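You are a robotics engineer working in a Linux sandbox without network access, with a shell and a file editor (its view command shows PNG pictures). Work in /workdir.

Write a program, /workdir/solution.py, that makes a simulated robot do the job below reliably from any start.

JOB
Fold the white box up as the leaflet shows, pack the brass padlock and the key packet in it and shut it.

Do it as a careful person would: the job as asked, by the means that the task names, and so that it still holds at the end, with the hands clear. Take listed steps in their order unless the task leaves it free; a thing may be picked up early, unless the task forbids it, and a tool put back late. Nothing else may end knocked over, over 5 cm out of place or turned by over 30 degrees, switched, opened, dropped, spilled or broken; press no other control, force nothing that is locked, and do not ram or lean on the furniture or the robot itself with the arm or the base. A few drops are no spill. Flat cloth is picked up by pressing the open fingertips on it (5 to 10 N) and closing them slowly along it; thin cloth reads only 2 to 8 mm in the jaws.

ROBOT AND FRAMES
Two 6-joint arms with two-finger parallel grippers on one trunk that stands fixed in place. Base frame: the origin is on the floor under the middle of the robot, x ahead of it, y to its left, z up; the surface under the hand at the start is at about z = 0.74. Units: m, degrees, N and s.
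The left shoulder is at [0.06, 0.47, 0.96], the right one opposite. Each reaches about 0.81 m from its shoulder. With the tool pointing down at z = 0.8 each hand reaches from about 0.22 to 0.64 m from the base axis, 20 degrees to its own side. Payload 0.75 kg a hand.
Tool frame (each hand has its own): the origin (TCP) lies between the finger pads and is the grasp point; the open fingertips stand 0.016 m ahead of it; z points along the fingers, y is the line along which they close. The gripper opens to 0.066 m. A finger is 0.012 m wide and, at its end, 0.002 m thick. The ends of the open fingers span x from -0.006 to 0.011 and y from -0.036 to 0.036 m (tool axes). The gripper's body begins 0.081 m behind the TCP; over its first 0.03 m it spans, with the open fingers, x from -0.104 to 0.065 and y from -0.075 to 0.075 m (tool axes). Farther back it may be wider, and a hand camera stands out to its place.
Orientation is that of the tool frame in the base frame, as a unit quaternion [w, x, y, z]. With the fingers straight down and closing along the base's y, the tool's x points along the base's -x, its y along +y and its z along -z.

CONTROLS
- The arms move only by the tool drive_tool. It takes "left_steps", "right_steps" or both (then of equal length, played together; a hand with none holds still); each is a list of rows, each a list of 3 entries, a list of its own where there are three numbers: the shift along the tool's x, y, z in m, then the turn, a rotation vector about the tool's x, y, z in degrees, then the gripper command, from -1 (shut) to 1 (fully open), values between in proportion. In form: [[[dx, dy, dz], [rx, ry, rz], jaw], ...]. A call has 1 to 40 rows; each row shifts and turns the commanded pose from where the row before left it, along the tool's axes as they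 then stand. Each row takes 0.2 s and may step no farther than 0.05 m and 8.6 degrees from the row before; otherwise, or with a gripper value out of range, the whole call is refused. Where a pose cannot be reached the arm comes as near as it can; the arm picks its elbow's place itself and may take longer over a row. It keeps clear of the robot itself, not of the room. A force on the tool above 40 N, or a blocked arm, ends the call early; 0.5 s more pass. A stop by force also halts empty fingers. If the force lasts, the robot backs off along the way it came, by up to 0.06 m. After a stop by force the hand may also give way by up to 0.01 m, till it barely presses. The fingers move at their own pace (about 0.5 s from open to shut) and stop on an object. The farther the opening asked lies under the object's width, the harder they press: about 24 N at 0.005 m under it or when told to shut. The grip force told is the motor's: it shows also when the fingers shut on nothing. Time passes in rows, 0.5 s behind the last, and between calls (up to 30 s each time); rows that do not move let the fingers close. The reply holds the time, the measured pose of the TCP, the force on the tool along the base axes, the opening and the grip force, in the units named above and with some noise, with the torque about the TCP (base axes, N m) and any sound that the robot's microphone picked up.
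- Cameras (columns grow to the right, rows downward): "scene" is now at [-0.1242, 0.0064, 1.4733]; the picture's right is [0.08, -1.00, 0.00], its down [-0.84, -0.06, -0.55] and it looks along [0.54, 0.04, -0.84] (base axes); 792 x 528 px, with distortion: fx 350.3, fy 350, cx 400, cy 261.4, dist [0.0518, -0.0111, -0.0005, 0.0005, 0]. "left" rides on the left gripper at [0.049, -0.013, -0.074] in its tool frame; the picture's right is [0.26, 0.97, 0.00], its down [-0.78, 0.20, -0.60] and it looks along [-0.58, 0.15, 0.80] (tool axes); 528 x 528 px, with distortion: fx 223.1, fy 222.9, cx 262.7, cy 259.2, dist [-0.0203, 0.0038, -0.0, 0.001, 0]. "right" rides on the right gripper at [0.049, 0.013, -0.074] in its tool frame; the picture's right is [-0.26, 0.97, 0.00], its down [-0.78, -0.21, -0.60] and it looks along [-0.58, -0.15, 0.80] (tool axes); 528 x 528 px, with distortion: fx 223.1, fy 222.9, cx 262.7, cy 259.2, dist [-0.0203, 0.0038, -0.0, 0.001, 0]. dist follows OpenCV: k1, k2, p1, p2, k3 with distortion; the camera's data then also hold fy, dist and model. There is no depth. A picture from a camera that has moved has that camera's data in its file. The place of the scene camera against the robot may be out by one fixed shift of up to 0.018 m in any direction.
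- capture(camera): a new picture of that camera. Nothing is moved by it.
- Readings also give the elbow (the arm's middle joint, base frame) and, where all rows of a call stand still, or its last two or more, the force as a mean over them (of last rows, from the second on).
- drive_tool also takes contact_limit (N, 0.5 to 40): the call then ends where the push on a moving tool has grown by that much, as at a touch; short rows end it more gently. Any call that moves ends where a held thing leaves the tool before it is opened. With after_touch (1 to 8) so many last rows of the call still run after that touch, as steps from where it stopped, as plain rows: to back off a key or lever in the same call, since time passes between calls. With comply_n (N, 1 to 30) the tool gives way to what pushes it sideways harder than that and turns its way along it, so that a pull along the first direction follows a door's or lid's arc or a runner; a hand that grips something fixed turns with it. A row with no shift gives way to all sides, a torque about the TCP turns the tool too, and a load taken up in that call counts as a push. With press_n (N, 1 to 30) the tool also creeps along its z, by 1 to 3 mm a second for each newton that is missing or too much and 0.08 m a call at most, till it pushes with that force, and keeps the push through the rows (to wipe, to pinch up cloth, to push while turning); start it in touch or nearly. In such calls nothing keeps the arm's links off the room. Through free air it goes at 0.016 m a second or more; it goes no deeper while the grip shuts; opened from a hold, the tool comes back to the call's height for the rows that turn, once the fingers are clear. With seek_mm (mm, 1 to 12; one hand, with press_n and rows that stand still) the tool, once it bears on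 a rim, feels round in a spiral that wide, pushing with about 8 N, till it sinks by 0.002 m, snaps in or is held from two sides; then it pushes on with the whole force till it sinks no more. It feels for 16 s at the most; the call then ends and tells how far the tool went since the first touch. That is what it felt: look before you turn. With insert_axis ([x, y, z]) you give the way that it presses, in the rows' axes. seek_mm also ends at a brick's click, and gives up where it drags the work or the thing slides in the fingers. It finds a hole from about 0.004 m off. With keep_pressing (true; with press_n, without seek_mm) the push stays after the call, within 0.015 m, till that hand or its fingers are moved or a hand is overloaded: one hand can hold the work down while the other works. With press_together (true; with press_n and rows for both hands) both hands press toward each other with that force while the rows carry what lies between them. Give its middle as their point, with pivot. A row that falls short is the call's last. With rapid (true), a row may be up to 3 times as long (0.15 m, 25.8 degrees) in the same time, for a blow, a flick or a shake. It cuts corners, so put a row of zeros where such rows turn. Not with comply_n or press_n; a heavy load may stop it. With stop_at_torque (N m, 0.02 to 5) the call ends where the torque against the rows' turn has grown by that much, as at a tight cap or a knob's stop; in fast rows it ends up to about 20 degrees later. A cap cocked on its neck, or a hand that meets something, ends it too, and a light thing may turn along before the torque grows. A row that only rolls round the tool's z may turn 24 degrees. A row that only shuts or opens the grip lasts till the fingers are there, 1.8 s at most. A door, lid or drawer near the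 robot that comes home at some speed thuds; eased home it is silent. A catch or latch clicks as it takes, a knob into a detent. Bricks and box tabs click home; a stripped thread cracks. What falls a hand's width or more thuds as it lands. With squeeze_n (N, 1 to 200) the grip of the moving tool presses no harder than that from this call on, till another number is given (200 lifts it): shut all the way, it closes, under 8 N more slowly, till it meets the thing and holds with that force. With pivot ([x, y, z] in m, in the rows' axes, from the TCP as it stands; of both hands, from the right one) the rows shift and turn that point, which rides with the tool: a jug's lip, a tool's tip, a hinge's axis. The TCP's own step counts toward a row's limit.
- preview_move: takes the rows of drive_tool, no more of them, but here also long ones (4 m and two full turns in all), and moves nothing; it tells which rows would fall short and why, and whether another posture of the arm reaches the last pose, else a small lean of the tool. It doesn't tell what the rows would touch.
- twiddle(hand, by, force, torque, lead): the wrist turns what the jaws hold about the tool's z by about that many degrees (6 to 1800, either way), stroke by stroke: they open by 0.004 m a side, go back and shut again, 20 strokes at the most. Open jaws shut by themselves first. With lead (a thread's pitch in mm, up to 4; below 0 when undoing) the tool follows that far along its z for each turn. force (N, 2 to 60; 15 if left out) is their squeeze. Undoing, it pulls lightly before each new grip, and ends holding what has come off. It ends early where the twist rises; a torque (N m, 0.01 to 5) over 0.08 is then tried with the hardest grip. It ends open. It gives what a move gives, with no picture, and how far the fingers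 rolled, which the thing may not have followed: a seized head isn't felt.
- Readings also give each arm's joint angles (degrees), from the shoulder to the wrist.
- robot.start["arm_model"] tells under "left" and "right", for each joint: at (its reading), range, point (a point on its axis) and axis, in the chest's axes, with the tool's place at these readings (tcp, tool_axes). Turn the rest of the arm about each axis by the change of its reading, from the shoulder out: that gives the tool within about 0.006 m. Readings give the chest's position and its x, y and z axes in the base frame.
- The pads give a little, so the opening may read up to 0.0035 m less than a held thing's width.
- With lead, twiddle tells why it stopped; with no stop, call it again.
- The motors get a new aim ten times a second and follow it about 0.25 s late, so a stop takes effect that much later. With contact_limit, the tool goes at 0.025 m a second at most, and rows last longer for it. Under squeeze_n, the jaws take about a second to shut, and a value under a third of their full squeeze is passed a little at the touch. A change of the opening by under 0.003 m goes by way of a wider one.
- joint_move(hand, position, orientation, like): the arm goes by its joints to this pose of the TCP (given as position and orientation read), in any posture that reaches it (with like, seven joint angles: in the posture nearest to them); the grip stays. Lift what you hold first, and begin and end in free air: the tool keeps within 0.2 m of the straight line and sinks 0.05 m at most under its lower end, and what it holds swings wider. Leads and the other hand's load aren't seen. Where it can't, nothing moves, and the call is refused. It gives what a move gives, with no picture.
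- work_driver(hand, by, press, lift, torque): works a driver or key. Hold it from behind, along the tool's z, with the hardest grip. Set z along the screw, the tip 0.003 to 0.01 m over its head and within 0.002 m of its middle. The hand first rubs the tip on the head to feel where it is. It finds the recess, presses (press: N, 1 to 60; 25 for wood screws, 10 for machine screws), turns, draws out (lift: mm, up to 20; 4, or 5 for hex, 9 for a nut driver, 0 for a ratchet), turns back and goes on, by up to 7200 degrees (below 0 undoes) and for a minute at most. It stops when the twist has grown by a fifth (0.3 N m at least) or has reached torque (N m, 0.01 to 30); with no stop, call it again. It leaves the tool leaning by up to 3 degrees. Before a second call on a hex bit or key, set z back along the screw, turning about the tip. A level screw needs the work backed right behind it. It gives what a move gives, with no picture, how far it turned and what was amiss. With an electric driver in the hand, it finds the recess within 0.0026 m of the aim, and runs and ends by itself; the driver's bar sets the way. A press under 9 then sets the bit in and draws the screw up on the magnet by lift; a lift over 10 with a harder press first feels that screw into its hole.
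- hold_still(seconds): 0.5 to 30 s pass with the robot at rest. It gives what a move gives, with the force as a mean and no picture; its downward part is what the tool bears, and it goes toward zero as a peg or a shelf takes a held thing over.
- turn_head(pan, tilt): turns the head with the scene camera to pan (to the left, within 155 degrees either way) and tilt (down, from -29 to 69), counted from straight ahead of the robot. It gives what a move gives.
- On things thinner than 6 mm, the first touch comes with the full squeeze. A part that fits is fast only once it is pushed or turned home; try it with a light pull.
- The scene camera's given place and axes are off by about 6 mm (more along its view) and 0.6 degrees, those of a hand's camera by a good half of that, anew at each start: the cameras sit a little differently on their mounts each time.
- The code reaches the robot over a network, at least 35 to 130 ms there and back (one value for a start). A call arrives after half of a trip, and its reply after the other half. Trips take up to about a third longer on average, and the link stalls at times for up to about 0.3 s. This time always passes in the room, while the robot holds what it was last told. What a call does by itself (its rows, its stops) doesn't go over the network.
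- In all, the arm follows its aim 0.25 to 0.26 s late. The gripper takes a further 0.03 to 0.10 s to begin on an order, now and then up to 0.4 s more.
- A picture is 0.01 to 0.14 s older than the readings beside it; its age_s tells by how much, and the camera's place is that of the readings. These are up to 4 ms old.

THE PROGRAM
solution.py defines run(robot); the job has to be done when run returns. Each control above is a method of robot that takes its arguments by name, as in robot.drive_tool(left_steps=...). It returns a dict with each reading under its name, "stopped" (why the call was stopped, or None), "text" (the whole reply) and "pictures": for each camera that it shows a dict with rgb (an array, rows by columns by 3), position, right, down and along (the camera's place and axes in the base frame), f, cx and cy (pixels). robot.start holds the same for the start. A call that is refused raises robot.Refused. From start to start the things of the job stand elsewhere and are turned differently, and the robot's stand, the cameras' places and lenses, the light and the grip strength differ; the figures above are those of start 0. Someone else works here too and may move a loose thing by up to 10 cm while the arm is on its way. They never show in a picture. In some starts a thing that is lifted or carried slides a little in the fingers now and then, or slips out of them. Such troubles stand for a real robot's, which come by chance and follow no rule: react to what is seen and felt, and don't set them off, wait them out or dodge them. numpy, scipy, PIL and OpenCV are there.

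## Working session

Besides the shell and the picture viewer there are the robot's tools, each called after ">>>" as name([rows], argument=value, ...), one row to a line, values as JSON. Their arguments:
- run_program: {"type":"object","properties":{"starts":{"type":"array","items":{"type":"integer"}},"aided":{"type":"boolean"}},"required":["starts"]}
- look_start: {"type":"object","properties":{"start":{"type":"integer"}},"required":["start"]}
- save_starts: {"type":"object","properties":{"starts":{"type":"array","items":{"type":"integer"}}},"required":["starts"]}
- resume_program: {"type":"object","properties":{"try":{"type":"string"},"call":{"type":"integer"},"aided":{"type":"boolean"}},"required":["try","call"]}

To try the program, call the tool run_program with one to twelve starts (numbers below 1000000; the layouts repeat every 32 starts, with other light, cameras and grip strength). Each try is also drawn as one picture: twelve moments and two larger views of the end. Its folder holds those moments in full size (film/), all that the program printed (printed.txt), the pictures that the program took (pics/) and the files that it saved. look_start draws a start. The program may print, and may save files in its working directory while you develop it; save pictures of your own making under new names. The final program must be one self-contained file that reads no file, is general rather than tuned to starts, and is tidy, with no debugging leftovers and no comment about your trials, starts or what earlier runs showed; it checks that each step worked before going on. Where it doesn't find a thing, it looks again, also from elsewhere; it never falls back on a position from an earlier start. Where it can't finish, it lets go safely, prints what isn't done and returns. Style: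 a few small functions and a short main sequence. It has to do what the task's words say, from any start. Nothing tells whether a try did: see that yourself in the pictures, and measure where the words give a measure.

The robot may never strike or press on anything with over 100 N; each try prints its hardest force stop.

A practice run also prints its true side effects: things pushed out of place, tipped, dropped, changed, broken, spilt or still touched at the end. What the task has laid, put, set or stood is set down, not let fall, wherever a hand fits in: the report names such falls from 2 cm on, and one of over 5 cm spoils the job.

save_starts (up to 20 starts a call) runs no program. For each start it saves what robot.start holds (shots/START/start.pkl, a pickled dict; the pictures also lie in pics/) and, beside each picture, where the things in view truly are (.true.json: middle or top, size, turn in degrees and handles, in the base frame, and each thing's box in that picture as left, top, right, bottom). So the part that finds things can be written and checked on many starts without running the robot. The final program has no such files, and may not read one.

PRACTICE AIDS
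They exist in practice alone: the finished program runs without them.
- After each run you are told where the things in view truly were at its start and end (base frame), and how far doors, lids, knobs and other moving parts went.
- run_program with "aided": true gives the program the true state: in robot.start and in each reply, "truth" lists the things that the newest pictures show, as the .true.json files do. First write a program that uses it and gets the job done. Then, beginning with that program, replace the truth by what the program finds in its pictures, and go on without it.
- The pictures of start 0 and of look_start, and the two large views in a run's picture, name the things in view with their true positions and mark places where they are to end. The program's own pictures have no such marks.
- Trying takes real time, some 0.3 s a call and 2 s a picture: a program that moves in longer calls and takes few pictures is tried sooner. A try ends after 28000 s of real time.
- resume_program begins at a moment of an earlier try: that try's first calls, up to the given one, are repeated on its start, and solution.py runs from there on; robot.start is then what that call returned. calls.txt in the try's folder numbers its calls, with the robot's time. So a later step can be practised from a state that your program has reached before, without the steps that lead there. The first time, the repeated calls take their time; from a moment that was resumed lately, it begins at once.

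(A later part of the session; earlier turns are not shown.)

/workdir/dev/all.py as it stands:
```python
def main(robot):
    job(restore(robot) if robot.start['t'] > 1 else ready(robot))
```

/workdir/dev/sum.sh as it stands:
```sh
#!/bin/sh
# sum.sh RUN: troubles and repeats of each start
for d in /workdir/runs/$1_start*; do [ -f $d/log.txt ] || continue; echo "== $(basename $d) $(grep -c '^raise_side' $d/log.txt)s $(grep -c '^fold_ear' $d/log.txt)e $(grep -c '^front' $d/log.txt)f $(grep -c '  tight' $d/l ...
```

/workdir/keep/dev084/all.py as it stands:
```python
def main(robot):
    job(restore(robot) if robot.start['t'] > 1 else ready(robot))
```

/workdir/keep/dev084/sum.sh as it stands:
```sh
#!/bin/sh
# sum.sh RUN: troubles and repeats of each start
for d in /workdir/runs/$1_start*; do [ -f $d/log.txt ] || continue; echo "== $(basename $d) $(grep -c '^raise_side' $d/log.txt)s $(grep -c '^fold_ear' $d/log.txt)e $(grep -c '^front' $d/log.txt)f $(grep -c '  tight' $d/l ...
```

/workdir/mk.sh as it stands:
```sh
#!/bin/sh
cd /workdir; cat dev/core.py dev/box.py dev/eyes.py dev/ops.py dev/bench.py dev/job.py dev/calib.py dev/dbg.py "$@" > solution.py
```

```bash
cd /workdir; ./mk.sh dev/all.py; for s in 51 43 95 60; do echo == $s; grep -A14 '^front' runs/084_start$s/log.txt | cut -c1-170; done; ls start0 start0/pics shots/1
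```

```text
== 51
front
  off 1 1st(-0 F=1.9 T=14.0 I=13.8) 2nd(1 F=5.3 T=12.2 I=11.7) F=-0.1 T=25.5 I=21.9 [40. 40.] held - [40. 40.] F[-11.  21.   6.]
  creased t479 box 393 -26 181  T=9 I=7 l e[0 0 1] r[0 0 0] F[-7  3  5] g0.0/24
  over  F=90.5 T=27.6 I=20.5 l e[ 1 -1  3] r[0 0 0] F[-5  7  6] g56.6/1
  tight  F=90.0 T=70.7 I=109.4 l e[0 0 1] r[0 0 0] F[  9 -10  -4] g8.7/17
  ! 493.9 heard: click, click
  slid  F=89.7 T=80.4 I=100.0 l e[-1  1 -2] r[0 0 0] F[ 0 -1 22] g8.8/16
  free  F=89.6 T=80.0 I=99.1 l e[1 0 3] r[0 0 0] F[ 2 -2  4] g0.0/24
  pressed  F=89.5 T=89.2 I=90.0 l e[0 1 0] r[0 0 0] F[ 0 -1 -6] g0.0/24
look#240 0.96 t509 box 391 -27 181  d[ 1 -2] -0.7 F=90(-2) T=89(-1) I=90(+2) 
look#248 0.90 t523 box 388 119 181  d[ 2 -2] -0.7  
crease_wing ('wing', -1)
  off 2 1st(-1 lw=26) 2nd(-4 lw=37) lw=158 [-29.  13.] held lw=163 [-29.  11.] F[ 3. -1.  6.]
look#263 0.86 t560 box 387 124 180  d[ 1 -2] -0.3 lw=95(-1) 
look#271 0.88 t573 box 403 121 180  d[ 1 -1] -0.4  
== 43
front
  off 0 1st(-1 F=1.7 T=15.1 I=14.8) 2nd(0 F=3) F=-0.1 T=31.7 I=17.8 [39. 40.] held - [39. 40.] F[-13.  22.   9.]
  creased t513 box 388 -26 177  T=13 I=5 l e[1 1 0] r[0 0 0] F[-7  3  4] g0.1/24
  over  F=90.5 T=31.0 I=14.9 l e[-1 -1  4] r[-1  0  0] F[-5  7  6] g55.8/1
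  tight  F=90.0 T=70.3 I=109.8 l e[-1 -1  1] r[ 0  0 -1] F[ 7 -6 -3] g8.4/15
  ! 527.7 heard: click, click
  slid  F=89.7 T=80.3 I=100.1 l e[-1 -1 -1] r[ 0  0 -1] F[ 5 -7 20] g8.7/16
  free  F=89.6 T=80.0 I=99.1 l e[ 1 -1  2] r[-1  0  0] F[ 2 -2  3] g0.0/24
  pressed  F=89.5 T=89.7 I=89.6 l e[-1  0  0] r[0 0 0] F[ 2 -2 -4] g0.0/24
look#247 0.92 t542 box 386 -27 177  d[ 2 -2] 0.0 lf=90(+2) rb=94(+5) F=90(-1) T=90(-2) I=90(+2) 
look#255 0.82 t556 box 383 74 179  d[ 2 -2] 0.2  
crease_wing ('wing', -1)
  off 0 1st(-2 lw=30) 2nd(-6 lw=40) lw=160 [-34.  12.] held lw=163 [-33.  10.] F[-5. -2.  4.]
look#270 0.82 t593 box 381 81 179  d[ 2 -2] -0.6 lw=96(-1) 
look#278 0.84 t605 box 413 81 180  d[ 2 -2] -0.6  
== 95
front
  off 1 1st(-1 T=17 I=17) 2nd(-4 T=26 I=19) T=38 I=20 [34. 41.] held - [34. 41.] F[-12.  19.   8.]
  creased t435 box 380 -19 181  T=17 I=7 l e[-1  2 -2] r[0 0 0] F[-7  3  5] g0.0/26
  over  F=87.8 T=36.4 I=17.2 l e[-2 -4  3] r[0 0 0] F[-5  8  7] g56.7/0
  tight  F=90.0 T=69.7 I=110.4 l e[0 1 2] r[ 0 -1  0] F[ 7 -4 -2] g8.4/25
  slid  F=89.7 T=79.3 I=101.1 l e[1 1 4] r[ 0 -1  0] F[-3  3 30] g8.5/25
  ! 456.0 heard: click, click
  free t456 box 381 -19 181  F=89.6 T=79.7 I=99.4 l e[1 1 0] r[0 0 0] F[ 2 -3  4] g0.0/26
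  pressed  F=89.5 T=90.3 I=88.9 l e[-2  2  0] r[0 0 0] F[ 0  0 -6] g0.0/26
look#216 0.96 t465 box 378 -21 181  d[0 0] -0.5 lf=90(+3) F=90(-2) T=90(-2) I=89(+3) 
look#224 0.89 t480 box 376 119 180  d[0 1] -0.0  
crease_wing ('wing', -1)
  off 1 1st(-1 lw=27) 2nd(-5 lw=36) lw=160 [-29.  11.] held lw=163 [-29.  10.] F[ 0. -2.  4.]
look#239 0.87 t518 box 375 125 180  d[0 0] -0.9 lw=96(-1) 
look#247 0.89 t530 box 395 121 180  d[0 0] -0.3  
== 60
front
  off -1 1st(-1 T=17 I=17) 2nd(-4 T=26 I=19) T=40 [33. 40.] held - [33. 40.] F[-10.  16.   6.]
  creased  T=18 I=7 l e[ 0  1 -1] r[0 0 0] F[-5  2  6] g0.2/21
  over t476 box 394 -20 180  F=84.3 T=39.9 I=18.1 l e[-1 -3  3] r[0 0 0] F[-3  4  5] g56.6/2
  tight  F=90.0 T=70.3 I=109.7 l e[-3  0  1] r[0 0 0] F[ 8 -8 -4] g8.5/15
  ! 486.0 heard: click, click
  slid  F=89.7 T=80.6 I=99.8 l e[-3  0  0] r[0 0 0] F[-2  2 25] g8.6/16
  free  F=89.6 T=80.3 I=98.8 l e[-1  0  0] r[0 0 0] F[-1  2  2] g0.0/21
  pressed  F=89.5 T=90.5 I=88.7 l e[-1  0 -1] r[1 0 0] F[ 2 -1 -6] g0.0/21
  rehome False l e[-6  0 -4] r[0 0 0] F[-9 11  0] g66.1/0
look#218 0.90 t503 box 392 -21 180  d[0 0] 0.1 lf=90(+5) F=90(-1) T=90(-3) I=89(+3) 
look#226 0.84 t518 box 394 115 179  d[-1 -1] 0.7  
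crease_wing ('wing', -1)
  off 1 1st(-1 lw=28) 2nd(-4 lw=37) lw=157 [-30.  14.] held lw=164 [-31.  10.] F[ 1. -1.  4.]
look#241 0.82 t556 box 391 122 178  d[0 0] 0.6 lw=96(-1) 
shots/1:
pics
start.pkl

start0:
pics

start0/pics:
000_left.json
000_left.png
000_right.json
000_right.png
000_scene.json
000_scene.png
```

>>> run_program(starts=[129,66,72,73], aided=true)

```text
start 129: the program ran to its end; ended at 784 s after 395 calls; force stops 0; side effects: none; picture: runs/086_start129/film.png
truly, at the start (base frame, m): white box middle [0.422, -0.065, 0.741], turned 173.0 degrees; brass padlock middle [0.492, 0.198, 0.748], turned 16.0 degrees; white box inside top [0.422, -0.066, 0.743], turned 173.0 degrees; key packet middle [0.41, 0.216, 0.748], turned 3.0 degrees; white box right side middle [0.31, -0.051, 0.741], turned to -0.0 degrees (shut 90.0, open 0.0); white box right front ear middle [0.322, 0.046, 0.741], turned to -0.0 degrees (shut 90.0, open 0.0); white box right back ear middle [0.298, -0.148, 0.741], turned to 0.0 degrees (shut 90.0, open 0.0); white box inner wall middle [0.441, 0.092, 0.741], turned to -0.0 degrees (shut 90.0, open 0.0); white box wall top middle [0.438, 0.063, 0.741], turned to -0.0 degrees (shut 90.0, open 0.0); white box front wall middle [0.434, 0.033, 0.741], turned to -0.0 degrees (shut 90.0, open 0.0); white box back wall middle [0.41, -0.162, 0.741], turned to -0.0 degrees (shut 90.0, open 0.0); white box right lid wing middle [0.298, -0.245, 0.741], turned to 0.0 degrees (shut 90.0, open 0.0); white box lid middle [0.399, -0.254, 0.741], turned to 0.0 degrees (shut 90.0, open 0.0); white box left side middle [0.535, -0.078, 0.741], turned to -0.0 degrees (shut 90.0, open 0.0); white box left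 front ear middle [0.546, 0.019, 0.741], turned to -0.0 degrees (shut 90.0, open 0.0); white box left back ear middle [0.523, -0.175, 0.741], turned to 0.0 degrees (shut 90.0, open 0.0)
truly, at the end (base frame, m): lever key middle [0.366, 0.577, 0.781], turned -90.0 degrees; lock cover middle [0.463, 0.713, 0.747], turned -93.0 degrees; deadbolt middle [0.364, 0.743, 0.749], turned -86.0 degrees; white box wall top middle [0.39, 0.108, 0.795], turned to 89.9 degrees (shut 90.0, open 0.0); white box front wall middle [0.39, 0.111, 0.768], turned to 89.5 degrees (shut 90.0, open 0.0); keyhole curtain middle [0.426, 0.822, 0.749], turned -65.0 degrees; white box inner wall middle [0.39, 0.104, 0.768], turned to 89.3 degrees (shut 90.0, open 0.0); white box lid flap middle [0.39, 0.1, 0.771], turned to 86.7 degrees (shut 90.0, open 0.0)
truly, parts that move: white box right side turns from 90 (shut) to 0 (open) degrees: -0 at the start, -0 to 156.7 on the way, 90.1 at the end; white box right front ear turns from 90 (shut) to 0 (open) degrees: -0 at the start, -64.8 to 159.6 on the way, 89.6 at the end; white box right back ear turns from 90 (shut) to 0 (open) degrees: 0 at the start, -62.4 to 162.9 on the way, 89.5 at the end; white box inner wall turns from 90 (shut) to 0 (open) degrees: -0 at the start, -0.5 to 110 on the way, 89.3 at the end; white box wall top turns from 90 (shut) to 0 (open) degrees: -0 at the start, -0.6 to 89.9 on the way, 89.9 at the end; white box front wall turns from 90 (shut) to 0 (open) degrees: -0 at the start, -0.1 to 90.5 on the way, 89.5 at the end; white box back wall turns from 90 (shut) to 0 (open) degrees: -0 at the start, -0.6 to 90.5 on the way, 87.7 at the end; white box right lid wing turns from 90 (shut) to 0 (open) degrees: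 0 at the start, 0 to 158.9 on the way, 93 at the end
END t784 box 391 39 180  R=90 L=90 rf=90 lf=90 rb=90 lb=90 F=90 T=90 I=89 B=88 lid=93 rw=93 lw=95 flap=87

start 66: the program ran to its end; ended at 745 s after 387 calls; force stops 1, the hardest at 40 N; side effects: none; picture: runs/086_start66/film.png
truly, at the start (base frame, m): white box middle [0.469, -0.123, 0.741], turned 175.0 degrees; brass padlock middle [0.291, 0.162, 0.748], turned 54.0 degrees; white box inside top [0.469, -0.124, 0.743], turned 175.0 degrees; key packet middle [0.442, 0.141, 0.748], turned -158.0 degrees; white box right side middle [0.357, -0.112, 0.741], turned to -0.0 degrees (shut 90.0, open 0.0); white box right back ear middle [0.348, -0.209, 0.741], turned to 0.0 degrees (shut 90.0, open 0.0); white box right front ear middle [0.366, -0.015, 0.741], turned to -0.0 degrees (shut 90.0, open 0.0); white box back wall middle [0.46, -0.22, 0.741], turned to -0.0 degrees (shut 90.0, open 0.0); white box right lid wing middle [0.35, -0.307, 0.741], turned to 0.0 degrees (shut 90.0, open 0.0); white box front wall middle [0.478, -0.025, 0.741], turned to -0.0 degrees (shut 90.0, open 0.0); white box wall top middle [0.481, 0.005, 0.741], turned to -0.0 degrees (shut 90.0, open 0.0); white box lid middle [0.452, -0.313, 0.741], turned to -0.0 degrees (shut 90.0, open 0.0); white box inner wall middle [0.484, 0.034, 0.741], turned to -0.0 degrees (shut 90.0, open 0.0); white box left side middle [0.582, -0.133, 0.741], turned to -0.0 degrees (shut 90.0, open 0.0); white box left back ear middle [0.573, -0.23, 0.741], turned to 0.0 degrees (shut 90.0, open 0.0); white box left front ear middle [0.591, -0.036, 0.741], turned to -0.0 degrees (shut 90.0, open 0.0)
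truly, at the end (base frame, m): lever key middle [0.366, 0.477, 0.781], turned -90.0 degrees; cover screw middle [0.363, 0.507, 0.765], turned 90.0 degrees; cover screw middle [0.363, 0.533, 0.765], turned 90.0 degrees; deadbolt middle [0.364, 0.643, 0.749], turned -86.0 degrees; lock cover middle [0.463, 0.613, 0.747], turned -93.0 degrees; keyhole curtain middle [0.426, 0.722, 0.749], turned -65.0 degrees; yellow screwdriver middle [0.563, 0.648, 0.755], turned -88.0 degrees; white box wall top middle [0.382, 0.11, 0.795], turned to 90.1 degrees (shut 90.0, open 0.0); white box front wall middle [0.382, 0.114, 0.768], turned to 89.5 degrees (shut 90.0, open 0.0); white box inner wall middle [0.382, 0.106, 0.768], turned to 89.1 degrees (shut 90.0, open 0.0); white box lid flap middle [0.382, 0.102, 0.768], turned to 85.8 degrees (shut 90.0, open 0.0)
truly, parts that move: white box right side turns from 90 (shut) to 0 (open) degrees: -0 at the start, -0 to 156.6 on the way, 90.1 at the end; white box right back ear turns from 90 (shut) to 0 (open) degrees: 0 at the start, -62 to 161 on the way, 89.5 at the end; white box right front ear turns from 90 (shut) to 0 (open) degrees: -0 at the start, -64.6 to 159.1 on the way, 89.6 at the end; white box back wall turns from 90 (shut) to 0 (open) degrees: -0 at the start, -0.3 to 90.6 on the way, 87.7 at the end; white box right lid wing turns from 90 (shut) to 0 (open) degrees: 0 at the start, 0 to 162.6 on the way, 94.6 at the end; white box front wall turns from 90 (shut) to 0 (open) degrees: -0 at the start, -0.1 to 90.5 on the way, 89.5 at the end; white box wall top turns from 90 (shut) to 0 (open) degrees: -0 at the start, -0.1 to 90.1 on the way, 90.1 at the end; white box lid turns from 90 (shut) to 0 (open) degrees: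 -0 at the start, -0.2 to 94 on the way, 94 at the end
END t744 box 383 42 181  R=90 L=90 rf=90 lf=90 rb=90 lb=90 F=90 T=90 I=89 B=88 lid=94 rw=95 lw=96 flap=86

start 72: the program ran to its end; ended at 655 s after 340 calls; force stops 0; side effects: none; picture: runs/086_start72/film.png
truly, at the start (base frame, m): white box middle [0.342, 0.023, 0.741], turned -151.0 degrees; brass padlock middle [0.309, 0.299, 0.748], turned 152.0 degrees; white box inside top [0.343, 0.021, 0.743], turned -151.0 degrees; key packet middle [0.438, 0.278, 0.748], turned -91.0 degrees; white box right side middle [0.244, -0.033, 0.741], turned to -0.0 degrees (shut 90.0, open 0.0); lever key middle [0.315, 0.627, 0.781], turned -90.0 degrees; white box right front ear middle [0.196, 0.052, 0.741], turned to -0.0 degrees (shut 90.0, open 0.0); white box front wall middle [0.294, 0.108, 0.741], turned to -0.0 degrees (shut 90.0, open 0.0); white box right back ear middle [0.292, -0.118, 0.741], turned to 0.0 degrees (shut 90.0, open 0.0); white box back wall middle [0.391, -0.063, 0.741], turned to -0.0 degrees (shut 90.0, open 0.0); white box wall top middle [0.28, 0.134, 0.741], turned to -0.0 degrees (shut 90.0, open 0.0); white box inner wall middle [0.265, 0.16, 0.741], turned to -0.0 degrees (shut 90.0, open 0.0); white box left side middle [0.441, 0.078, 0.741], turned to -0.0 degrees (shut 90.0, open 0.0); white box left front ear middle [0.393, 0.163, 0.741], turned to -0.0 degrees (shut 90.0, open 0.0); cover screw middle [0.313, 0.657, 0.765], turned 90.0 degrees; white box left back ear middle [0.489, -0.007, 0.741], turned to 0.0 degrees (shut 90.0, open 0.0)
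truly, at the end (base frame, m): white box middle [0.392, 0.044, 0.741], turned -179.0 degrees; brass padlock middle [0.422, 0.033, 0.751], turned -178.0 degrees; white box inside top [0.392, 0.042, 0.743], turned -179.0 degrees; key packet middle [0.359, 0.045, 0.751], turned -88.0 degrees; lever key middle [0.315, 0.627, 0.781], turned -90.0 degrees; cover screw middle [0.313, 0.683, 0.765], turned 90.0 degrees; lock cover middle [0.413, 0.763, 0.747], turned -93.0 degrees; deadbolt middle [0.314, 0.793, 0.749], turned -86.0 degrees; white box wall top middle [0.391, 0.112, 0.794], turned to 94.9 degrees (shut 90.0, open 0.0); white box front wall middle [0.391, 0.116, 0.768], turned to 89.5 degrees (shut 90.0, open 0.0); white box inner wall middle [0.391, 0.109, 0.768], turned to 84.3 degrees (shut 90.0, open 0.0)
truly, parts that move: white box right side turns from 90 (shut) to 0 (open) degrees: -0 at the start, -0 to 157.1 on the way, 91 at the end; white box right front ear turns from 90 (shut) to 0 (open) degrees: -0 at the start, -66.3 to 158.5 on the way, 89.6 at the end; white box front wall turns from 90 (shut) to 0 (open) degrees: -0 at the start, -0.1 to 90.5 on the way, 89.5 at the end; white box right back ear turns from 90 (shut) to 0 (open) degrees: 0 at the start, -63.1 to 162.2 on the way, 89.8 at the end; white box back wall turns from 90 (shut) to 0 (open) degrees: -0 at the start, -0.1 to 90.6 on the way, 47.2 at the end; white box wall top turns from 90 (shut) to 0 (open) degrees: -0 at the start, -0 to 94.9 on the way, 94.9 at the end; white box inner wall turns from 90 (shut) to 0 (open) degrees: -0 at the start, -0.1 to 110 on the way, 84.3 at the end; white box left side turns from 90 (shut) to 0 (open) degrees: -0 at the start, -0 to 157.3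 on the way, 91.3 at the end
END t655 box 392 44 181  R=91 L=91 rf=90 lf=90 rb=90 lb=90 F=90 T=95 I=84 B=47 lid=42 rw=94 lw=96 flap=62

start 73: the program ran to its end; ended at 787 s after 420 calls; force stops 2, the hardest at 40 N; side effects: none; picture: runs/086_start73/film.png
truly, at the start (base frame, m): white box middle [0.354, -0.215, 0.741], turned 170.0 degrees; brass padlock middle [0.381, 0.167, 0.748], turned -126.0 degrees; white box inside top [0.353, -0.216, 0.743], turned 170.0 degrees; key packet middle [0.548, 0.09, 0.748], turned 110.0 degrees; white box front wall middle [0.37, -0.118, 0.741], turned to -0.0 degrees (shut 90.0, open 0.0); white box wall top middle [0.376, -0.088, 0.741], turned to -0.0 degrees (shut 90.0, open 0.0); white box left side middle [0.465, -0.234, 0.741], turned to -0.0 degrees (shut 90.0, open 0.0); white box left front ear middle [0.482, -0.138, 0.741], turned to -0.0 degrees (shut 90.0, open 0.0); white box right side middle [0.242, -0.195, 0.741], turned to -0.0 degrees (shut 90.0, open 0.0); white box inner wall middle [0.381, -0.059, 0.741], turned to -0.0 degrees (shut 90.0, open 0.0); white box back wall middle [0.337, -0.311, 0.741], turned to -0.0 degrees (shut 90.0, open 0.0); keyhole curtain middle [0.376, 0.722, 0.749], turned -65.0 degrees; deadbolt middle [0.314, 0.643, 0.749], turned -86.0 degrees; white box right front ear middle [0.259, -0.099, 0.741], turned to -0.0 degrees (shut 90.0, open 0.0); white box left back ear middle [0.448, -0.33, 0.741], turned to 0.0 degrees (shut 90.0, open 0.0); lock cover middle [0.413, 0.613, 0.747], turned -93.0 degrees
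truly, at the end (base frame, m): white box middle [0.379, 0.041, 0.741], turned -179.0 degrees; brass padlock middle [0.409, 0.058, 0.751], turned 3.0 degrees; white box inside top [0.379, 0.039, 0.743], turned -179.0 degrees; key packet middle [0.348, 0.043, 0.751], turned 91.0 degrees; white box wall top middle [0.379, 0.109, 0.794], turned to 91.3 degrees (shut 90.0, open 0.0); white box front wall middle [0.378, 0.113, 0.768], turned to 89.5 degrees (shut 90.0, open 0.0); white box inner wall middle [0.379, 0.105, 0.768], turned to 88.0 degrees (shut 90.0, open 0.0); white box lid flap middle [0.38, -0.019, 0.924], turned to 44.1 degrees (shut 90.0, open 0.0); white box left side middle [0.466, 0.042, 0.768], turned to 90.0 degrees (shut 90.0, open 0.0); white box left lid wing middle [0.46, -0.03, 0.846], turned to 95.5 degrees (shut 90.0, open 0.0); white box lid middle [0.381, -0.051, 0.847], turned to 52.3 degrees (shut 90.0, open 0.0); white box right side middle [0.293, 0.04, 0.768], turned to 90.3 degrees (shut 90.0, open 0.0); white box right lid wing middle [0.3, -0.032, 0.846], turned to 94.3 degrees (shut 90.0, open 0.0); white box left back ear middle [0.437, -0.027, 0.768], turned to 88.8 degrees (shut 90.0, open 0.0); white box right back ear middle [0.323, -0.029, 0.768], turned to 89.2 degrees (shut 90.0, open 0.0); white box back wall middle [0.381, -0.048, 0.762], turned to 49.7 degrees (shut 90.0, open 0.0)
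truly, parts that move: white box front wall turns from 90 (shut) to 0 (open) degrees: -0 at the start, -0.1 to 90.5 on the way, 89.5 at the end; white box wall top turns from 90 (shut) to 0 (open) degrees: -0 at the start, -0 to 91.3 on the way, 91.3 at the end; white box left side turns from 90 (shut) to 0 (open) degrees: -0 at the start, -0 to 150 on the way, 90 at the end; white box left front ear turns from 90 (shut) to 0 (open) degrees: -0 at the start, -41.7 to 161.3 on the way, 89.6 at the end; white box right side turns from 90 (shut) to 0 (open) degrees: -0 at the start, -0 to 157.1 on the way, 90.3 at the end; white box inner wall turns from 90 (shut) to 0 (open) degrees: -0 at the start, -0.1 to 109.4 on the way, 88 at the end; white box back wall turns from 90 (shut) to 0 (open) degrees: -0 at the start, -0.7 to 90.6 on the way, 49.7 at the end; white box right front ear turns from 90 (shut) to 0 (open) degrees: -0 at the start, -66.2 to 160.3 on the way, 89.6 at the end
FAILED the lid would not stay shut t786 box 379 41 181  R=90 L=90 rf=90 lf=90 rb=89 lb=89 F=90 T=91 I=88 B=50 lid=52 rw=94 lw=96 flap=44
```

```bash
cd /workdir; dev/sum.sh 086; grep -A9 '^front' runs/086_start129/log.txt | cut -c1-170; for s in 72 73; do echo == $s; sed -n '/^crease_flap/,$p' runs/086_start$s/log.txt | cut -c1-190; done
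```

```text
== 086_start129 2s 4e 3f 3t 2w 1fl 1l 1sh 2rh
END t784 box 391 39 180  R=90 L=90 rf=90 lf=90 rb=90 lb=90 F=90 T=90 I=89 B=88 lid=93 rw=93 lw=95 flap=87
== 086_start66 2s 4e 1f 1t 3w 1fl 1l 1sh 7rh
  ! 102.7 stopped in row 10 (left hand): the held thing left the tool; the commanded pose is now the measured one
  TROUBLE fetch the arms were stopped: stopped in row 10 (left hand): the held thing left the tool; the co t103 box 469 -123 175  -
  ! 521.1 stopped in row 16 (right hand): the force on the tool passed its limit at 40 N (the readings are from after th
  TROUBLE crease_wing the arms were stopped: stopped in row 16 (right hand): the force on the tool passed its li t521 box 413 76 181  rw=6
END t744 box 383 42 181  R=90 L=90 rf=90 lf=90 rb=90 lb=90 F=90 T=90 I=89 B=88 lid=94 rw=95 lw=96 flap=86
== 086_start72 2s 4e 1f 1t 2w 1fl 1l 1sh 0rh
END t655 box 392 44 181  R=91 L=91 rf=90 lf=90 rb=90 lb=90 F=90 T=95 I=84 B=47 lid=42 rw=94 lw=96 flap=62
== 086_start73 2s 4e 1f 1t 3w 1fl 1l 5sh 0rh
  ! 134.5 stopped in row 6 (right hand): the force on the tool passed its limit at 40 N (the readings are from after the
  TROUBLE drag the arms were stopped: stopped in row 6 (right hand): the force on the tool passed its lim t134 box 359 -211 170  -
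  ! 503.9 stopped in row 7 (right hand): the force on the tool passed its limit at 40 N (the readings are from after the
  TROUBLE crease_wing the arms were stopped: stopped in row 7 (right hand): the force on the tool passed its lim t504 box 393 83 178  -
FAILED the lid would not stay shut t786 box 379 41 181  R=90 L=90 rf=90 lf=90 rb=89 lb=89 F=90 T=91 I=88 B=50 lid=52 rw=94 lw=96 flap=44 
front
  off -1 1st(-17 -) 2nd(-1 T=23 I=15) T=7 I=-0 [20. 43.] held - [20. 43.] F[-8. 12.  2.]
  creased t394 box 388 -31 179  - l e[1 0 2] r[0 0 0] F[-6  4  4] g0.0/19
  over t400 box 389 -31 178  - l e[-6 -2  0] r[ 0  1 -1] F[-7  7  4] g56.1/0
  tight  F=-0.0 T=7.2 I=-0.2 l e[-5 -5  2] r[-1  0 -1] F[ 10 -16  -7] g0.0/20
  slid  F=-0.0 T=7.2 I=-0.2 l e[-4  6 -7] r[1 1 0] F[-4  6 19] g0.0/19
  free  F=-0.0 T=7.2 I=-0.1 l e[ 1 -1  4] r[0 0 0] F[-1  2  4] g0.0/20
  pressed  F=-0.0 T=7.2 I=-0.1 l e[0 2 1] r[0 0 0] F[ 0  0 -6] g0.0/21
look#222 0.82 t424 box 388 -32 178  d[-1 -1] 0.5 F=-0(+81) T=7(+81) I=-0(+92) 
front
  creased t431 box 388 -32 178  - l e[ 0 -1  3] r[0 0 0] F[ 1 -2  5] g49.9/0
  over  - l e[ 0 -1  3] r[0 0 0] F[ 1 -1  4] g49.9/0
  tight t436 box 388 -31 178  F=-0.0 T=7.2 I=-0.1 l e[-5 -5  2] r[ 0  0 -1] F[  9 -14  -7] g0.0/19
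  slid  F=-0.0 T=7.2 I=-0.1 l e[-3  5 -7] r[1 1 0] F[-3  4 18] g0.0/20
  free t446 box 389 -31 178  F=-0.0 T=7.2 I=-0.1 l e[1 1 2] r[0 0 0] F[-4  5  3] g0.0/20
  pressed  F=-0.0 T=7.2 I=-0.1 l e[0 1 2] r[0 0 0] F[ 2 -2 -6] g0.0/20
look#234 0.81 t454 box 388 -32 178  d[-1 -1] 0.4 F=-0(+46) T=7(+81) I=-0(+92) 
look#238 0.91 t457 box 388 -32 178  d[-1 -1] 0.5 T=7(+20) I=-0(-13) 
front
  off -1 1st(-6 F=1.6 T=32.3 I=15.1) 2nd(-6 F=8 I=13) T=39 I=15 [30. 41.] held - [30. 41.] F[-10.  17.   4.]
  creased t484 box 389 -32 178  F=0.2 T=17.1 I=3.4 l e[1 1 4] r[0 0 0] F[-6  3  6] g0.0/20
  over  F=90.5 T=34.4 I=10.9 l e[-1  0  2] r[0 0 0] F[-6  9  6] g56.0/1
  tight  F=90.0 T=70.1 I=110.0 l e[1 0 2] r[0 0 0] F[ 7 -8 -5] g8.6/16
  ! 499.5 heard: click, click
  slid  F=89.7 T=80.3 I=100.1 l e[0 0 0] r[0 0 0] F[  8 -14  25] g8.1/26
  free  F=89.6 T=80.1 I=99.0 l e[1 1 1] r[0 0 0] F[-6  6  3] g0.0/20
  pressed  F=89.5 T=89.5 I=89.7 l e[0 0 2] r[0 0 0] F[ 0 -1 -6] g0.0/20
look#258 0.95 t514 box 388 -33 178  d[-1 -1] 0.3 rf=90(+3) F=90(-2) T=90(-2) I=90(+2) 
== 72
crease_flap flap
  off 1 1st(-1 flap=21) 2nd(-3 flap=34) flap=113 [-13.  31.] held - [-13.  31.] F[ -2. -11.   5.]
look#269 0.92 t517 box 393 131 179  d[-1  0] -0.1 flap=60(-1) 
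look#277 0.95 t529 box 387 28 180  d[0 1] 0.3  
raise_lid back
  up t548 box 388 28 180  B=86 lid=10 r e[-2 -1 -2] r[0 0 0] F[-7 -8  2] g0.0/26
look#288 0.82 t558 box 386 31 181  d[0 1] -0.4 B=37(-2) 
  holds padlock [0.13, 0.12, 0.14]
  holds packet [0.14, 0.21, 0.17]
  found padlock 0.76 [308 281] 92 d[1 1] 1
  found padlock 0.79 [307 280] 89 d[0 0] -2
  grip l e[-1  0  1] r[0 0 0] F[ 3 -1  7] g39.7/33
look#302 0.83 t582 box 386 31 181  d[0 1] -0.5  
  holds padlock [0.52, 0.69, 0.14]
  holds packet [0.2, 0.22, 0.16]
  found packet 0.79 [436 279] 0 d[ 0 -1] 1
  found packet 0.77 [435 280] 357 d[-1  0] -2
  grip l e[1 0 1] r[0 0 0] F[ 2 -1  6] g42.0/33
look#316 0.83 t605 box 386 31 181  d[0 0] -0.5  
  holds padlock [0.53, 0.69, 0.15]
  holds packet [0.48, 0.51, 0.16]
shut
  over t617 box 386 31 181  B=90 lid=55 r e[-2  1  1] r[0 0 0] F[-6 -6  7] g66.0/0
  backed  lid=61 r e[-2  0  0] r[0 0 0] F[-6 -7  5] g66.0/0
  pushed t624 box 390 34 180  lid=57 flap=101 l e[-2  2 -2] r[0 0 0] F[-8 11 -1] g0.0/26
  tucked t627 box 392 41 180  flap=108 r e[ 4  2 12] r[ 1 -1  0] F[ -9 -17  22] g66.0/0
  tucked t628 box 392 42 180  lb=93 r e[ 4  2 12] r[ 1 -1  0] F[ -9 -18  26] g66.0/0
  tucked  - r e[ 4  3 12] r[ 1 -1  0] F[-10 -17  27] g66.0/0
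  away t632 box 391 43 181  lb=91 B=89 lid=72 flap=92 r e[ 4  3 12] r[ 2 -1  0] F[ -7 -14  26] g66.0/0
  down  B=90 lid=70 flap=95 r e[1 2 7] r[ 1  0 -1] F[ -7 -10  12] g66.0/0
  pressed t643 box 392 44 181  rb=89 lb=90 T=95 I=84 B=86 lid=75 flap=88 l e[  3 -14  32] r[-3 -2  0] F[-7  7 30] g0.0/26
look#339 0.68 t650 box 392 44 181  d[0 2] -0.2 rb=90(+4) T=95(-9) I=84(+7) B=47(+52) lid=42(+38) flap=62(+24) 
END t655 box 392 44 181  R=91 L=91 rf=90 lf=90 rb=90 lb=90 F=90 T=95 I=84 B=47 lid=42 rw=94 lw=96 flap=62
== 73
crease_flap flap
  off 0 1st(-1 flap=18) 2nd(-1 flap=31) flap=114 [-14.  32.] held - [-14.  32.] F[ -3. -10.   6.]
look#314 0.89 t578 box 386 97 178  d[-4  0] 0.9 flap=61(-2) 
look#322 0.96 t588 box 378 28 180  d[-2  0] 0.3  
raise_lid back
  up t608 box 379 28 180  B=86 lid=10 r e[-1 -1  1] r[0 0 0] F[-8 -8  2] g0.0/20
look#333 0.81 t618 box 377 30 180  d[-2  1] 0.9 B=37(-6) lid=0(+9) 
  holds padlock [0.13, 0.12, 0.14]
  holds packet [0.15, 0.2, 0.23]
  found padlock 0.73 [330 227] 270 d[-4  0] 0
  found padlock 0.75 [329 228] 267 d[-5  1] -3
  grip l e[ 1 -1  1] r[0 0 0] F[ 6 -3 10] g40.2/26
look#347 0.80 t642 box 377 30 180  d[-2  1] 0.9 B=37(-5) lid=0(+8) 
  holds padlock [0.59, 0.65, 0.14]
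  holds packet [0.23, 0.2, 0.23]
  found packet 0.79 [494 227] 270 d[-4  4] -1
  found packet 0.84 [493 226] 270 d[-5  3] -1
  grip l e[0 1 1] r[0 0 0] F[0 0 6] g42.3/26
look#361 0.81 t664 box 377 30 180  d[-2  1] 0.8 lid=0(+7) flap=61(-6) 
  holds padlock [0.59, 0.65, 0.14]
  holds packet [0.6, 0.54, 0.23]
shut
  over t676 box 378 30 180  F=90 B=90 lid=57 r e[-3  1  1] r[0 0 0] F[-7 -7  6] g66.1/0
  backed  lid=62 r e[-2  0  0] r[0 0 0] F[-11 -12   7] g66.0/0
  pushed t684 box 382 34 179  lid=58 flap=97 l e[-1  4 -2] r[0 0 0] F[-9 11  0] g0.0/20
  tucked t686 box 383 42 180  flap=106 r e[ 3  2 14] r[ 1 -1  0] F[-11 -15  22] g66.1/0
  tucked t687 box 384 43 180  lb=93 r e[ 3  3 14] r[ 1 -1  0] F[-12 -19  26] g66.1/0
  tucked  - r e[ 3  3 14] r[ 1 -1  0] F[ -8 -15  27] g66.1/0
  away t691 box 384 44 180  lb=91 B=88 lid=72 flap=88 r e[ 3  3 14] r[ 1 -1  0] F[ -9 -15  26] g66.1/0
  down t693 box 379 41 181  lid=84 flap=53 r e[-2 -1 -2] r[0 0 0] F[-9 -9  4] g66.1/0
  pressed  rb=90 lb=90 lid=89 flap=18 l e[ 0 -2  5] r[-1  0  0] F[ 0 -1  8] g0.0/20
look#384 0.69 t710 box 379 41 181  d[-2  1] 0.6 rb=89(+5) lb=89(+4) B=50(+51) lid=52(+22) flap=44(+41) 
shut
  pressed  - l e[-1  2  0] r[0 0 0] F[ 2 -2  4] g0.0/20
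look#393 0.68 t729 box 379 41 181  d[-2  2] 0.9 B=50(+52) lid=52(+22) flap=44(+41) 
shut
  pressed  - l e[ 0  3 -1] r[0 0 0] F[ 2 -2  4] g0.0/21
look#402 0.69 t748 box 379 41 181  d[-2  1] 0.7 B=50(+52) lid=52(+22) flap=44(+41) 
shut
  pressed  - l e[-2  1 -1] r[0 0 0] F[-1  2  3] g0.0/18
look#411 0.70 t768 box 379 41 181  d[-2  1] 0.8 B=50(+52) lid=52(+22) flap=44(+41) 
shut
  pressed  - l e[-1  1 -1] r[0 0 0] F[ 1 -1  3] g0.0/20
look#420 0.69 t786 box 379 41 181  d[-2  2] 0.9 B=50(+52) lid=52(+22) flap=44(+41) 
FAILED the lid would not stay shut t786 box 379 41 181  R=90 L=90 rf=90 lf=90 rb=89 lb=89 F=90 T=91 I=88 B=50 lid=52 rw=94 lw=96 flap=44 
```

View /workdir/runs/086_start72/film.png

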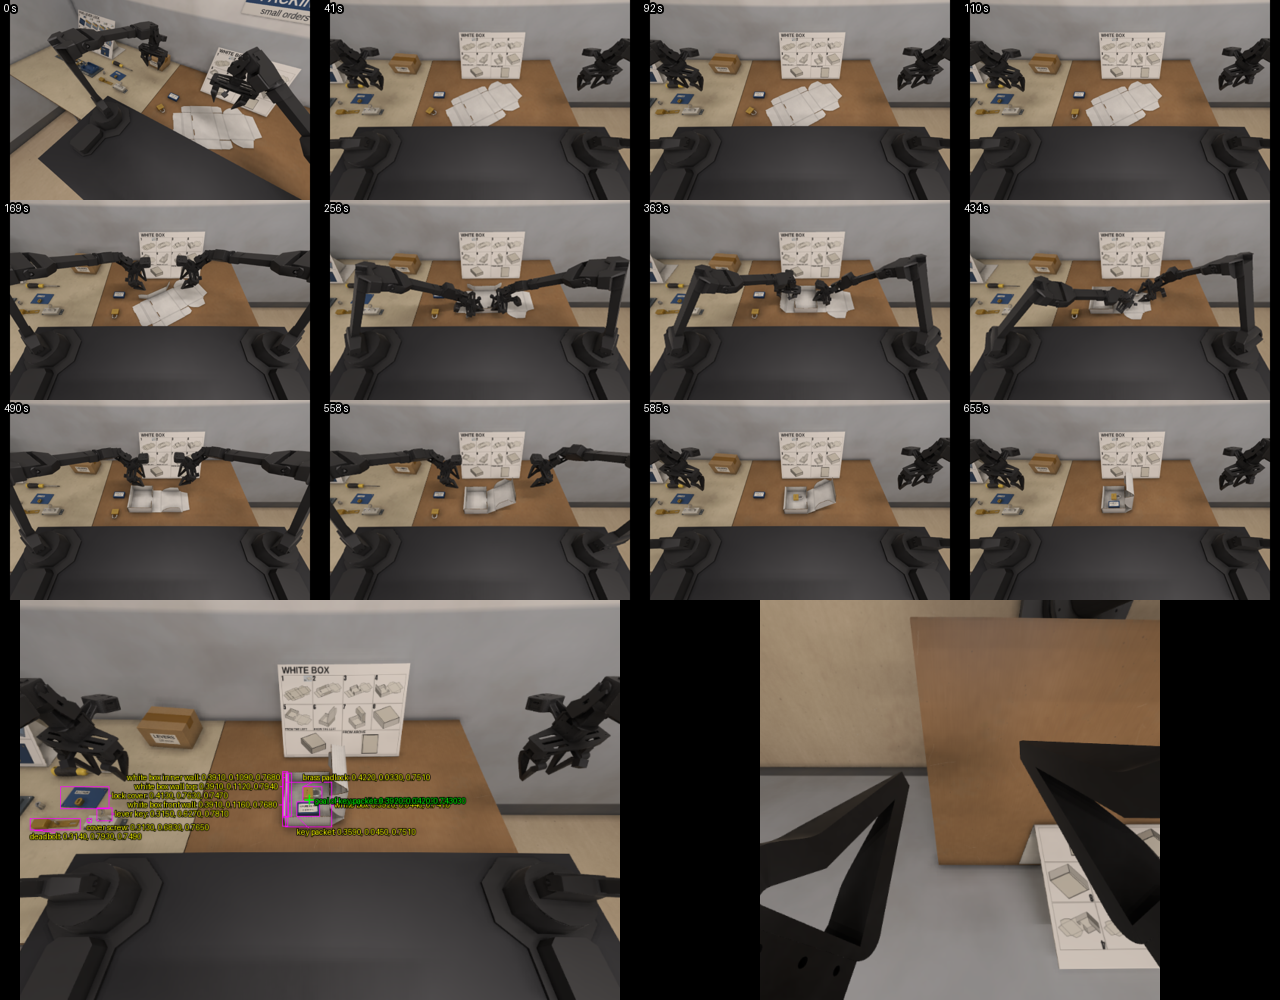

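```bash
cd /workdir; for f in runs/08[346]_start*/log.txt; do grep -q '^shut' $f || continue; echo $f | cut -d/ -f2 | tr '\n' ' '; sed -n '/^shut/,$p' $f | grep -E 'pushed|tucked' | head -2 | sed 's/t[0-9]* box//; s/r\[[^]]*\]//; s/g[0-9.]*\/[0-9]*//' | tr -s ' ' | tr '\n' '|'; echo; done; sed -n '/^def fit/,/^def [a-z_]*blank/p' dev/eyes.py | head -90
```

```text
083_start48  pushed 384 33 179 lid=58 flap=97 l e[ 1 4 -3] F[-9 12 -1] | tucked 386 42 180 flap=108 r e[ 3 2 12] F[ -9 -16 22] |
083_start52  pushed 381 39 180 lid=58 flap=96 l e[ 0 4 -2] F[-7 11 -1] | tucked 381 40 180 lid=76 flap=107 r e[ 1 -2 -3] F[ -8 -14 11] |
083_start53  pushed 387 42 179 T=95 I=85 lid=58 flap=106 l e[-2 -1 0] F[-8 10 0] | tucked 388 42 179 lid=74 flap=109 r e[ 1 -3 0] F[-10 -15 16] |
083_start56  pushed 381 39 181 lid=59 flap=96 l e[ 0 5 -3] F[-8 11 -2] | tucked 382 47 182 rb=91 lb=91 B=86 lid=77 flap=110 r e[0 0 2] F[ -6 -10 14] |
083_start57  pushed 392 38 179 lid=58 flap=98 l e[-1 2 -2] F[-8 12 -1] | tucked lid=79 flap=106 r e[ 0 -5 -3] F[ -8 -14 12] |
084_start38  pushed 437 40 180 lid=58 flap=98 l e[-1 3 -2] F[-8 10 -1] | tucked 439 48 181 flap=105 r e[ 3 3 13] F[-11 -16 23] |
084_start43  pushed 392 39 180 lid=57 flap=101 l e[-2 1 0] F[-9 10 2] | tucked 394 48 181 lb=93 flap=110 r e[ 2 2 10] F[ -8 -16 22] |
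084_start49  pushed 402 35 179 lid=56 flap=100 l e[-3 1 -1] F[-8 10 1] | tucked 403 38 179 B=87 lid=78 flap=108 r e[ 0 -3 -2] F[ -6 -11 8] |
084_start51  pushed 387 40 181 lid=58 flap=102 l e[-2 1 -2] F[-8 10 1] | tucked 388 47 181 B=86 lid=76 flap=110 r e[ 1 -2 1] F[-4 -9 10] |
084_start60  pushed 400 36 179 lid=57 flap=99 l e[-2 2 -1] F[-8 10 0] | tucked rb=93 B=87 lid=83 flap=104 r e[-2 -4 -4] F[ -8 -10 8] |
084_start67  pushed 405 -44 358 flap=100 r e[-2 0 -2] F[ -8 -10 0] | tucked 407 -50 358 flap=105 l e[ 2 -1 12] F[-11 18 22] |
084_start74  pushed 383 -37 0 flap=100 r e[-3 -1 -4] F[ -8 -10 1] | tucked 385 -45 359 flap=107 l e[ 2 -4 12] F[-10 16 21] |
084_start95  pushed 383 37 180 lid=58 flap=100 l e[ 0 2 -3] F[-9 12 -1] | tucked 385 47 181 flap=110 r e[ 2 3 13] F[ -9 -16 23] |
086_start129  pushed 391 35 180 lid=57 flap=98 l e[ 1 3 -1] F[-8 12 0] | tucked 392 40 181 B=87 lid=76 flap=109 r e[ 0 -3 -1] F[ -8 -12 13] |
086_start66  pushed 385 37 180 lid=58 flap=98 l e[ 1 3 -1] F[-9 12 -2] | tucked 387 44 181 flap=106 r e[ 3 2 13] F[ -9 -16 23] |
086_start72  pushed 390 34 180 lid=57 flap=101 l e[-2 2 -2] F[-8 11 -1] | tucked 392 41 180 flap=108 r e[ 4 2 12] F[ -9 -17 22] |
086_start73  pushed 382 34 179 lid=58 flap=97 l e[-1 4 -2] F[-9 11 0] | tucked 383 42 180 flap=106 r e[ 3 2 14] F[-11 -15 22] |
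def fit(scene, spread, reaches):
    """scene(x) gives a box and views of it. Find the x, of about this spread, that lays its edges on those in the pictures."""
    x, spread = np.zeros(len(spread)), np.array(spread, float)
    for reach in reaches:
        box, views = scene(x)
        found = []
        for view in views:
            faces, which, line, across, drop = view.steps(box, reach)
            best = (drop * np.hanning(line.shape[1] * 2 + 1)[line.shape[1] // 2 + 1:][:line.shape[1]]).argmax(1)
            best = np.arange(len(best)), best
            good = drop[best] > 0.05
            found.append((faces, which[good], line[best][good], across[good]))

        def misses(x):
            box, views = scene(x)
            return np.concatenate([((view.project(box.outlines(faces)[0][which]) - edge) * across).sum(1)
                                   for view, (faces, which, edge, across) in zip(views, found)])
        miss, step = misses(x), np.zeros(len(x))
        slopes = np.column_stack([(misses(x + change) - miss) * 100 for change in np.diag(spread) / 100])
        for _ in range(5):
            weighted = slopes.T / (1 + ((miss + slopes @ step) / max(0.6, reach / 4)) ** 2)
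            step = -np.linalg.solve(weighted @ slopes + np.eye(len(x)), weighted @ miss + x / spread)
        x = x + step * spread
    return x


class Fingers:
    """The outline of the open fingers in tool axes, which a picture is fitted to in the way of a box's."""

    def __init__(self, gap):
        rows = []
        for s in (1, -1):
            back, front = np.array([-1.2, gap * 500, 16.1]), np.array([8.9, gap * 500 + 0.2, 16.5])
            for a, b, inward in ((back + (-8.8, 2.3, -25), back, X), (back, front, -Z), (front, front + (4.3, 7.6, -20), -Y)):
                rows += [np.array([(a + (b - a) * t) * MM, inward, unit(b - a)]) * (1, s, 1) for t in np.linspace(0.15, 0.85, 10)]
        self.parts = np.moveaxis(rows, 1, 0)

    def edges(self, eye):
        return 0, np.full(len(self.parts[0]), True)

    def outlines(self, faces):
        return self.parts


def block(place, yaw, xs, ys, zs):
    return place + np.array(list(itertools.product(xs, ys, zs))) @ rot(Z, yaw).T * MM


def padlock(place, yaw):
    return {'brass': [block(place, yaw, (-20, 20), (-16, 16), (0, 17))], 'white': [block(place, yaw, (-14, 14), (20, 46), (6, 11))]}


def packet(place, yaw):
    return {'label': [block(place, yaw, (-17, 17), (-29, 29), (17,))], 'blue': [block(place, yaw, (-22, 22), (-35, 35), (0, 17))]}


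def card(bends):
    return lambda place, yaw: {'white': Box(place, yaw, bends).panels()}


def find_blank(view):
```

```bash
cd /workdir; cat dev/eyes.py | sed -n '1,224p' | awk '/^class View/,/^def fit/' | head -120; cat dev/tips.py; ls runs/086_start72/ runs/086_start72/pics | tail -12
```

```text
class View:
    """A picture, sorted into colours, and the place of its camera."""

    def __init__(self, picture):
        self.lens, self.place = picture, np.array(picture['position'])
        self.axes = np.column_stack([picture[k] for k in ('right', 'down', 'along')])
        rgb = gaussian_filter(np.float32(picture['rgb']) + 3, (0.7, 0.7, 0))
        pixels = self.project(grid((0.25, -0.45), (0.65, 0.3), cell=0.005)).reshape(-1, 2)
        seen = np.stack([sample(rgb[..., i], pixels, 1) for i in range(3)], -1)
        wood = (np.abs(np.diff(np.log(seen / WOOD))) < 0.17).all(1) & (seen[:, 0] > 60)
        rgb *= WOOD / np.median(seen[wood], 0) if wood.sum() > 40 else 1 / 200
        red, yellow = np.moveaxis(-np.diff(np.log(rgb)), 2, 0)
        light = rgb.max(2)
        blue = (red + yellow < -0.3) & (rgb[..., 2] > 0.2)
        robot = cv2.morphologyEx(np.uint8((light < 0.36) & ~blue & (red + yellow < 0.4)), cv2.MORPH_OPEN, np.ones((4, 4)))
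        self.shade, self.hidden = rgb[..., 2].copy(), np.float32(cv2.dilate(robot, np.ones((9, 9))))
        self.colours = {'white': (np.abs(red + yellow) < 0.28) & (light > 0.4), 'brass': (yellow > 0.5) & (light > 0.3),
                        'label': np.clip((rgb[..., 2] - 0.45) / 0.25, 0, 1) * (np.abs(red + yellow) < 0.35),
                        'blue': np.clip((0.7 - rgb[..., 0]) / 0.25, 0, 1) * np.clip((0.3 - red - yellow) / 0.35, 0, 1),
                        'wood': (np.abs(red - 0.245) < 0.08) & (np.abs(yellow - 0.34) < 0.12) & (light > 0.4)}

    def moved(self, place, axes):
        other = copy.copy(self)
        other.place, other.axes = place, axes
        return other

    def nudged(self, by):
        """The view from a camera that is shifted (mm) and turned (degrees)."""
        return self.moved(self.place + by[:3] * MM, spin(by[3:]) @ self.axes)

    def project(self, points):
        v, lens = (points - self.place) @ self.axes, self.lens
        x, y = (np.clip(v[..., i] / np.maximum(v[..., 2], 0.001), -1.8, 1.8) for i in (0, 1))
        k1, k2, p1, p2, k3 = lens['dist']
        r = x * x + y * y
        bulge = 1 + k1 * r + k2 * r ** 2 + k3 * r ** 3
        return np.stack([lens['f'] * (x * bulge + 2 * p1 * x * y + p2 * (r + 2 * x * x)) + lens['cx'],
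                         lens['fy'] * (y * bulge + 2 * p2 * x * y + p1 * (r + 2 * y * y)) + lens['cy']], -1)

    def colour(self, name, points, unknown=0.0):
        pixels = self.project(points)
        return np.float32(np.where(sample(self.hidden, pixels, 1) > 0, unknown, sample(np.float32(self.colours[name]), pixels)))

    def search(self, shape, around, span, yaws):
        """The best score (1 at most), place and yaw of a shape on the table. shape(place, yaw) gives convex solids by colour."""
        around = np.array([around[0], around[1], TABLE])
        half = max(np.linalg.norm(solid - around, axis=1).max() for solids in shape(around, 0).values() for solid in solids)
        cells, level, rim, unknown = (int((half + 0.06) / CELL), CARD, 21, 0.5) if half > 0.1 else (int((1.5 * half + 0.012) / CELL), 17 * MM, 9, 0)
        points = grid(around[:2] - span - cells * CELL, around[:2] + span + cells * CELL, TABLE + level)
        maps = {name: self.colour(name, points, unknown) * WEIGHT[name] for name in shape(around, 0)}
        best = -1, around, 0
        for yaw in yaws:
            score, covered = 0, 0
            for name, solids in shape(around, yaw).items():
                mask = np.zeros((2 * cells + 1,) * 2, np.uint8)
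                for solid in solids:
                    feet = self.place + (solid - self.place) * (self.place[2] - TABLE - level) / np.maximum(self.place[2] - solid[:, 2:], 0.01)
                    cv2.fillConvexPoly(mask, cv2.convexHull(np.int32(((feet - around)[:, 1::-1] / CELL + cells) * 16)), 1, shift=4)
                mask, covered = mask & ~np.uint8(covered), mask | covered
                ring = cv2.dilate(mask, np.ones((rim, rim))) - mask
                score += cv2.matchTemplate(maps[name], np.float32(mask / max(1, mask.sum()) - ring / max(1, ring.sum())), cv2.TM_CCORR)
            i, j = np.unravel_index(score.argmax(), score.shape)
            best = max(best, (score[i, j] / sum(map(WEIGHT.get, maps)), points[i + cells, j + cells] - Z * level, yaw), key=lambda found: found[0])
        return best

    def steps(self, box, reach):
        """For the box's edges in view: which they are, their pixels, the way out across them, and how the light drops along it."""
        faces, chosen = box.edges(self.place)
        points, outs, alongs = (part[chosen] for part in box.outlines(faces))
        pixels = self.project(points)
        across = (self.project(points + alongs * 0.1 * MM) - pixels)[:, ::-1] * (1, -1)
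        across *= np.sign(((self.project(points + outs * 0.1 * MM) - pixels) * across).sum(1))[:, None] / (np.linalg.norm(across, axis=1)[:, None] + 1e-9)
        clear = sample(self.hidden, pixels, 1) + sample(self.hidden, pixels + 4 * across, 1) + sample(self.hidden, pixels - 4 * across, 1) == 0
        pixels, across = pixels[clear], across[clear]
        line = pixels[:, None] + np.arange(-reach, reach + 0.1, 0.25)[:, None] * across[:, None]
        inside, outside = (sample(self.shade, line + by * across[:, None]) for by in (-0.7, 0.7))
        drop = (inside - outside) / (inside.max(1, keepdims=True) + 0.1)
        return faces, np.flatnonzero(chosen)[clear], line, across, drop * (sample(self.hidden, line, 1) == 0)

    def support(self, box):
        """For each of the box's edge points in view, how well the picture bears it out, from 0 to 1."""
        _, which, _, _, drop = self.steps(box, 1)
        return which, np.clip(drop.max(1, initial=0) / 0.14, 0, 1)


def fit(scene, spread, reaches):
import sys, cv2, numpy as np, glob
# tips.py run [x0 x1 y0 y1 scale cols]: crops round the fingertips, upright
run=glob.glob(f'runs/{int(sys.argv[1]):03d}_*')[0]
x0,x1,y0,y1,sc,cols=map(int,sys.argv[2:8]); cam=sys.argv[8] if len(sys.argv)>8 else 'right'
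fs=sorted(glob.glob(run+f'/pics/*{cam}.png'))[1:]
if len(sys.argv)>9: fs=fs[int(sys.argv[9]):int(sys.argv[10])]
ims=[]
for f in fs:
    im=cv2.rotate(cv2.imread(f),cv2.ROTATE_180)[y0:y1,x0:x1]; im=cv2.resize(im,None,fx=sc,fy=sc,interpolation=cv2.INTER_CUBIC)
    cv2.putText(im,f.split('/')[-1][:-4],(3,15),0,0.5,(0,255,255),1); ims.append(im)
while len(ims)%cols: ims.append(ims[0]*0)
cv2.imwrite('tmp/a.png',np.vstack([np.hstack(ims[i:i+cols]) for i in range(0,len(ims),cols)]))
348_scene.json
348_scene.png
349_left.json
349_left.png
350_right.json
350_right.png
372_scene.json
372_scene.png
373_left.json
373_left.png
374_right.json
374_right.png
```

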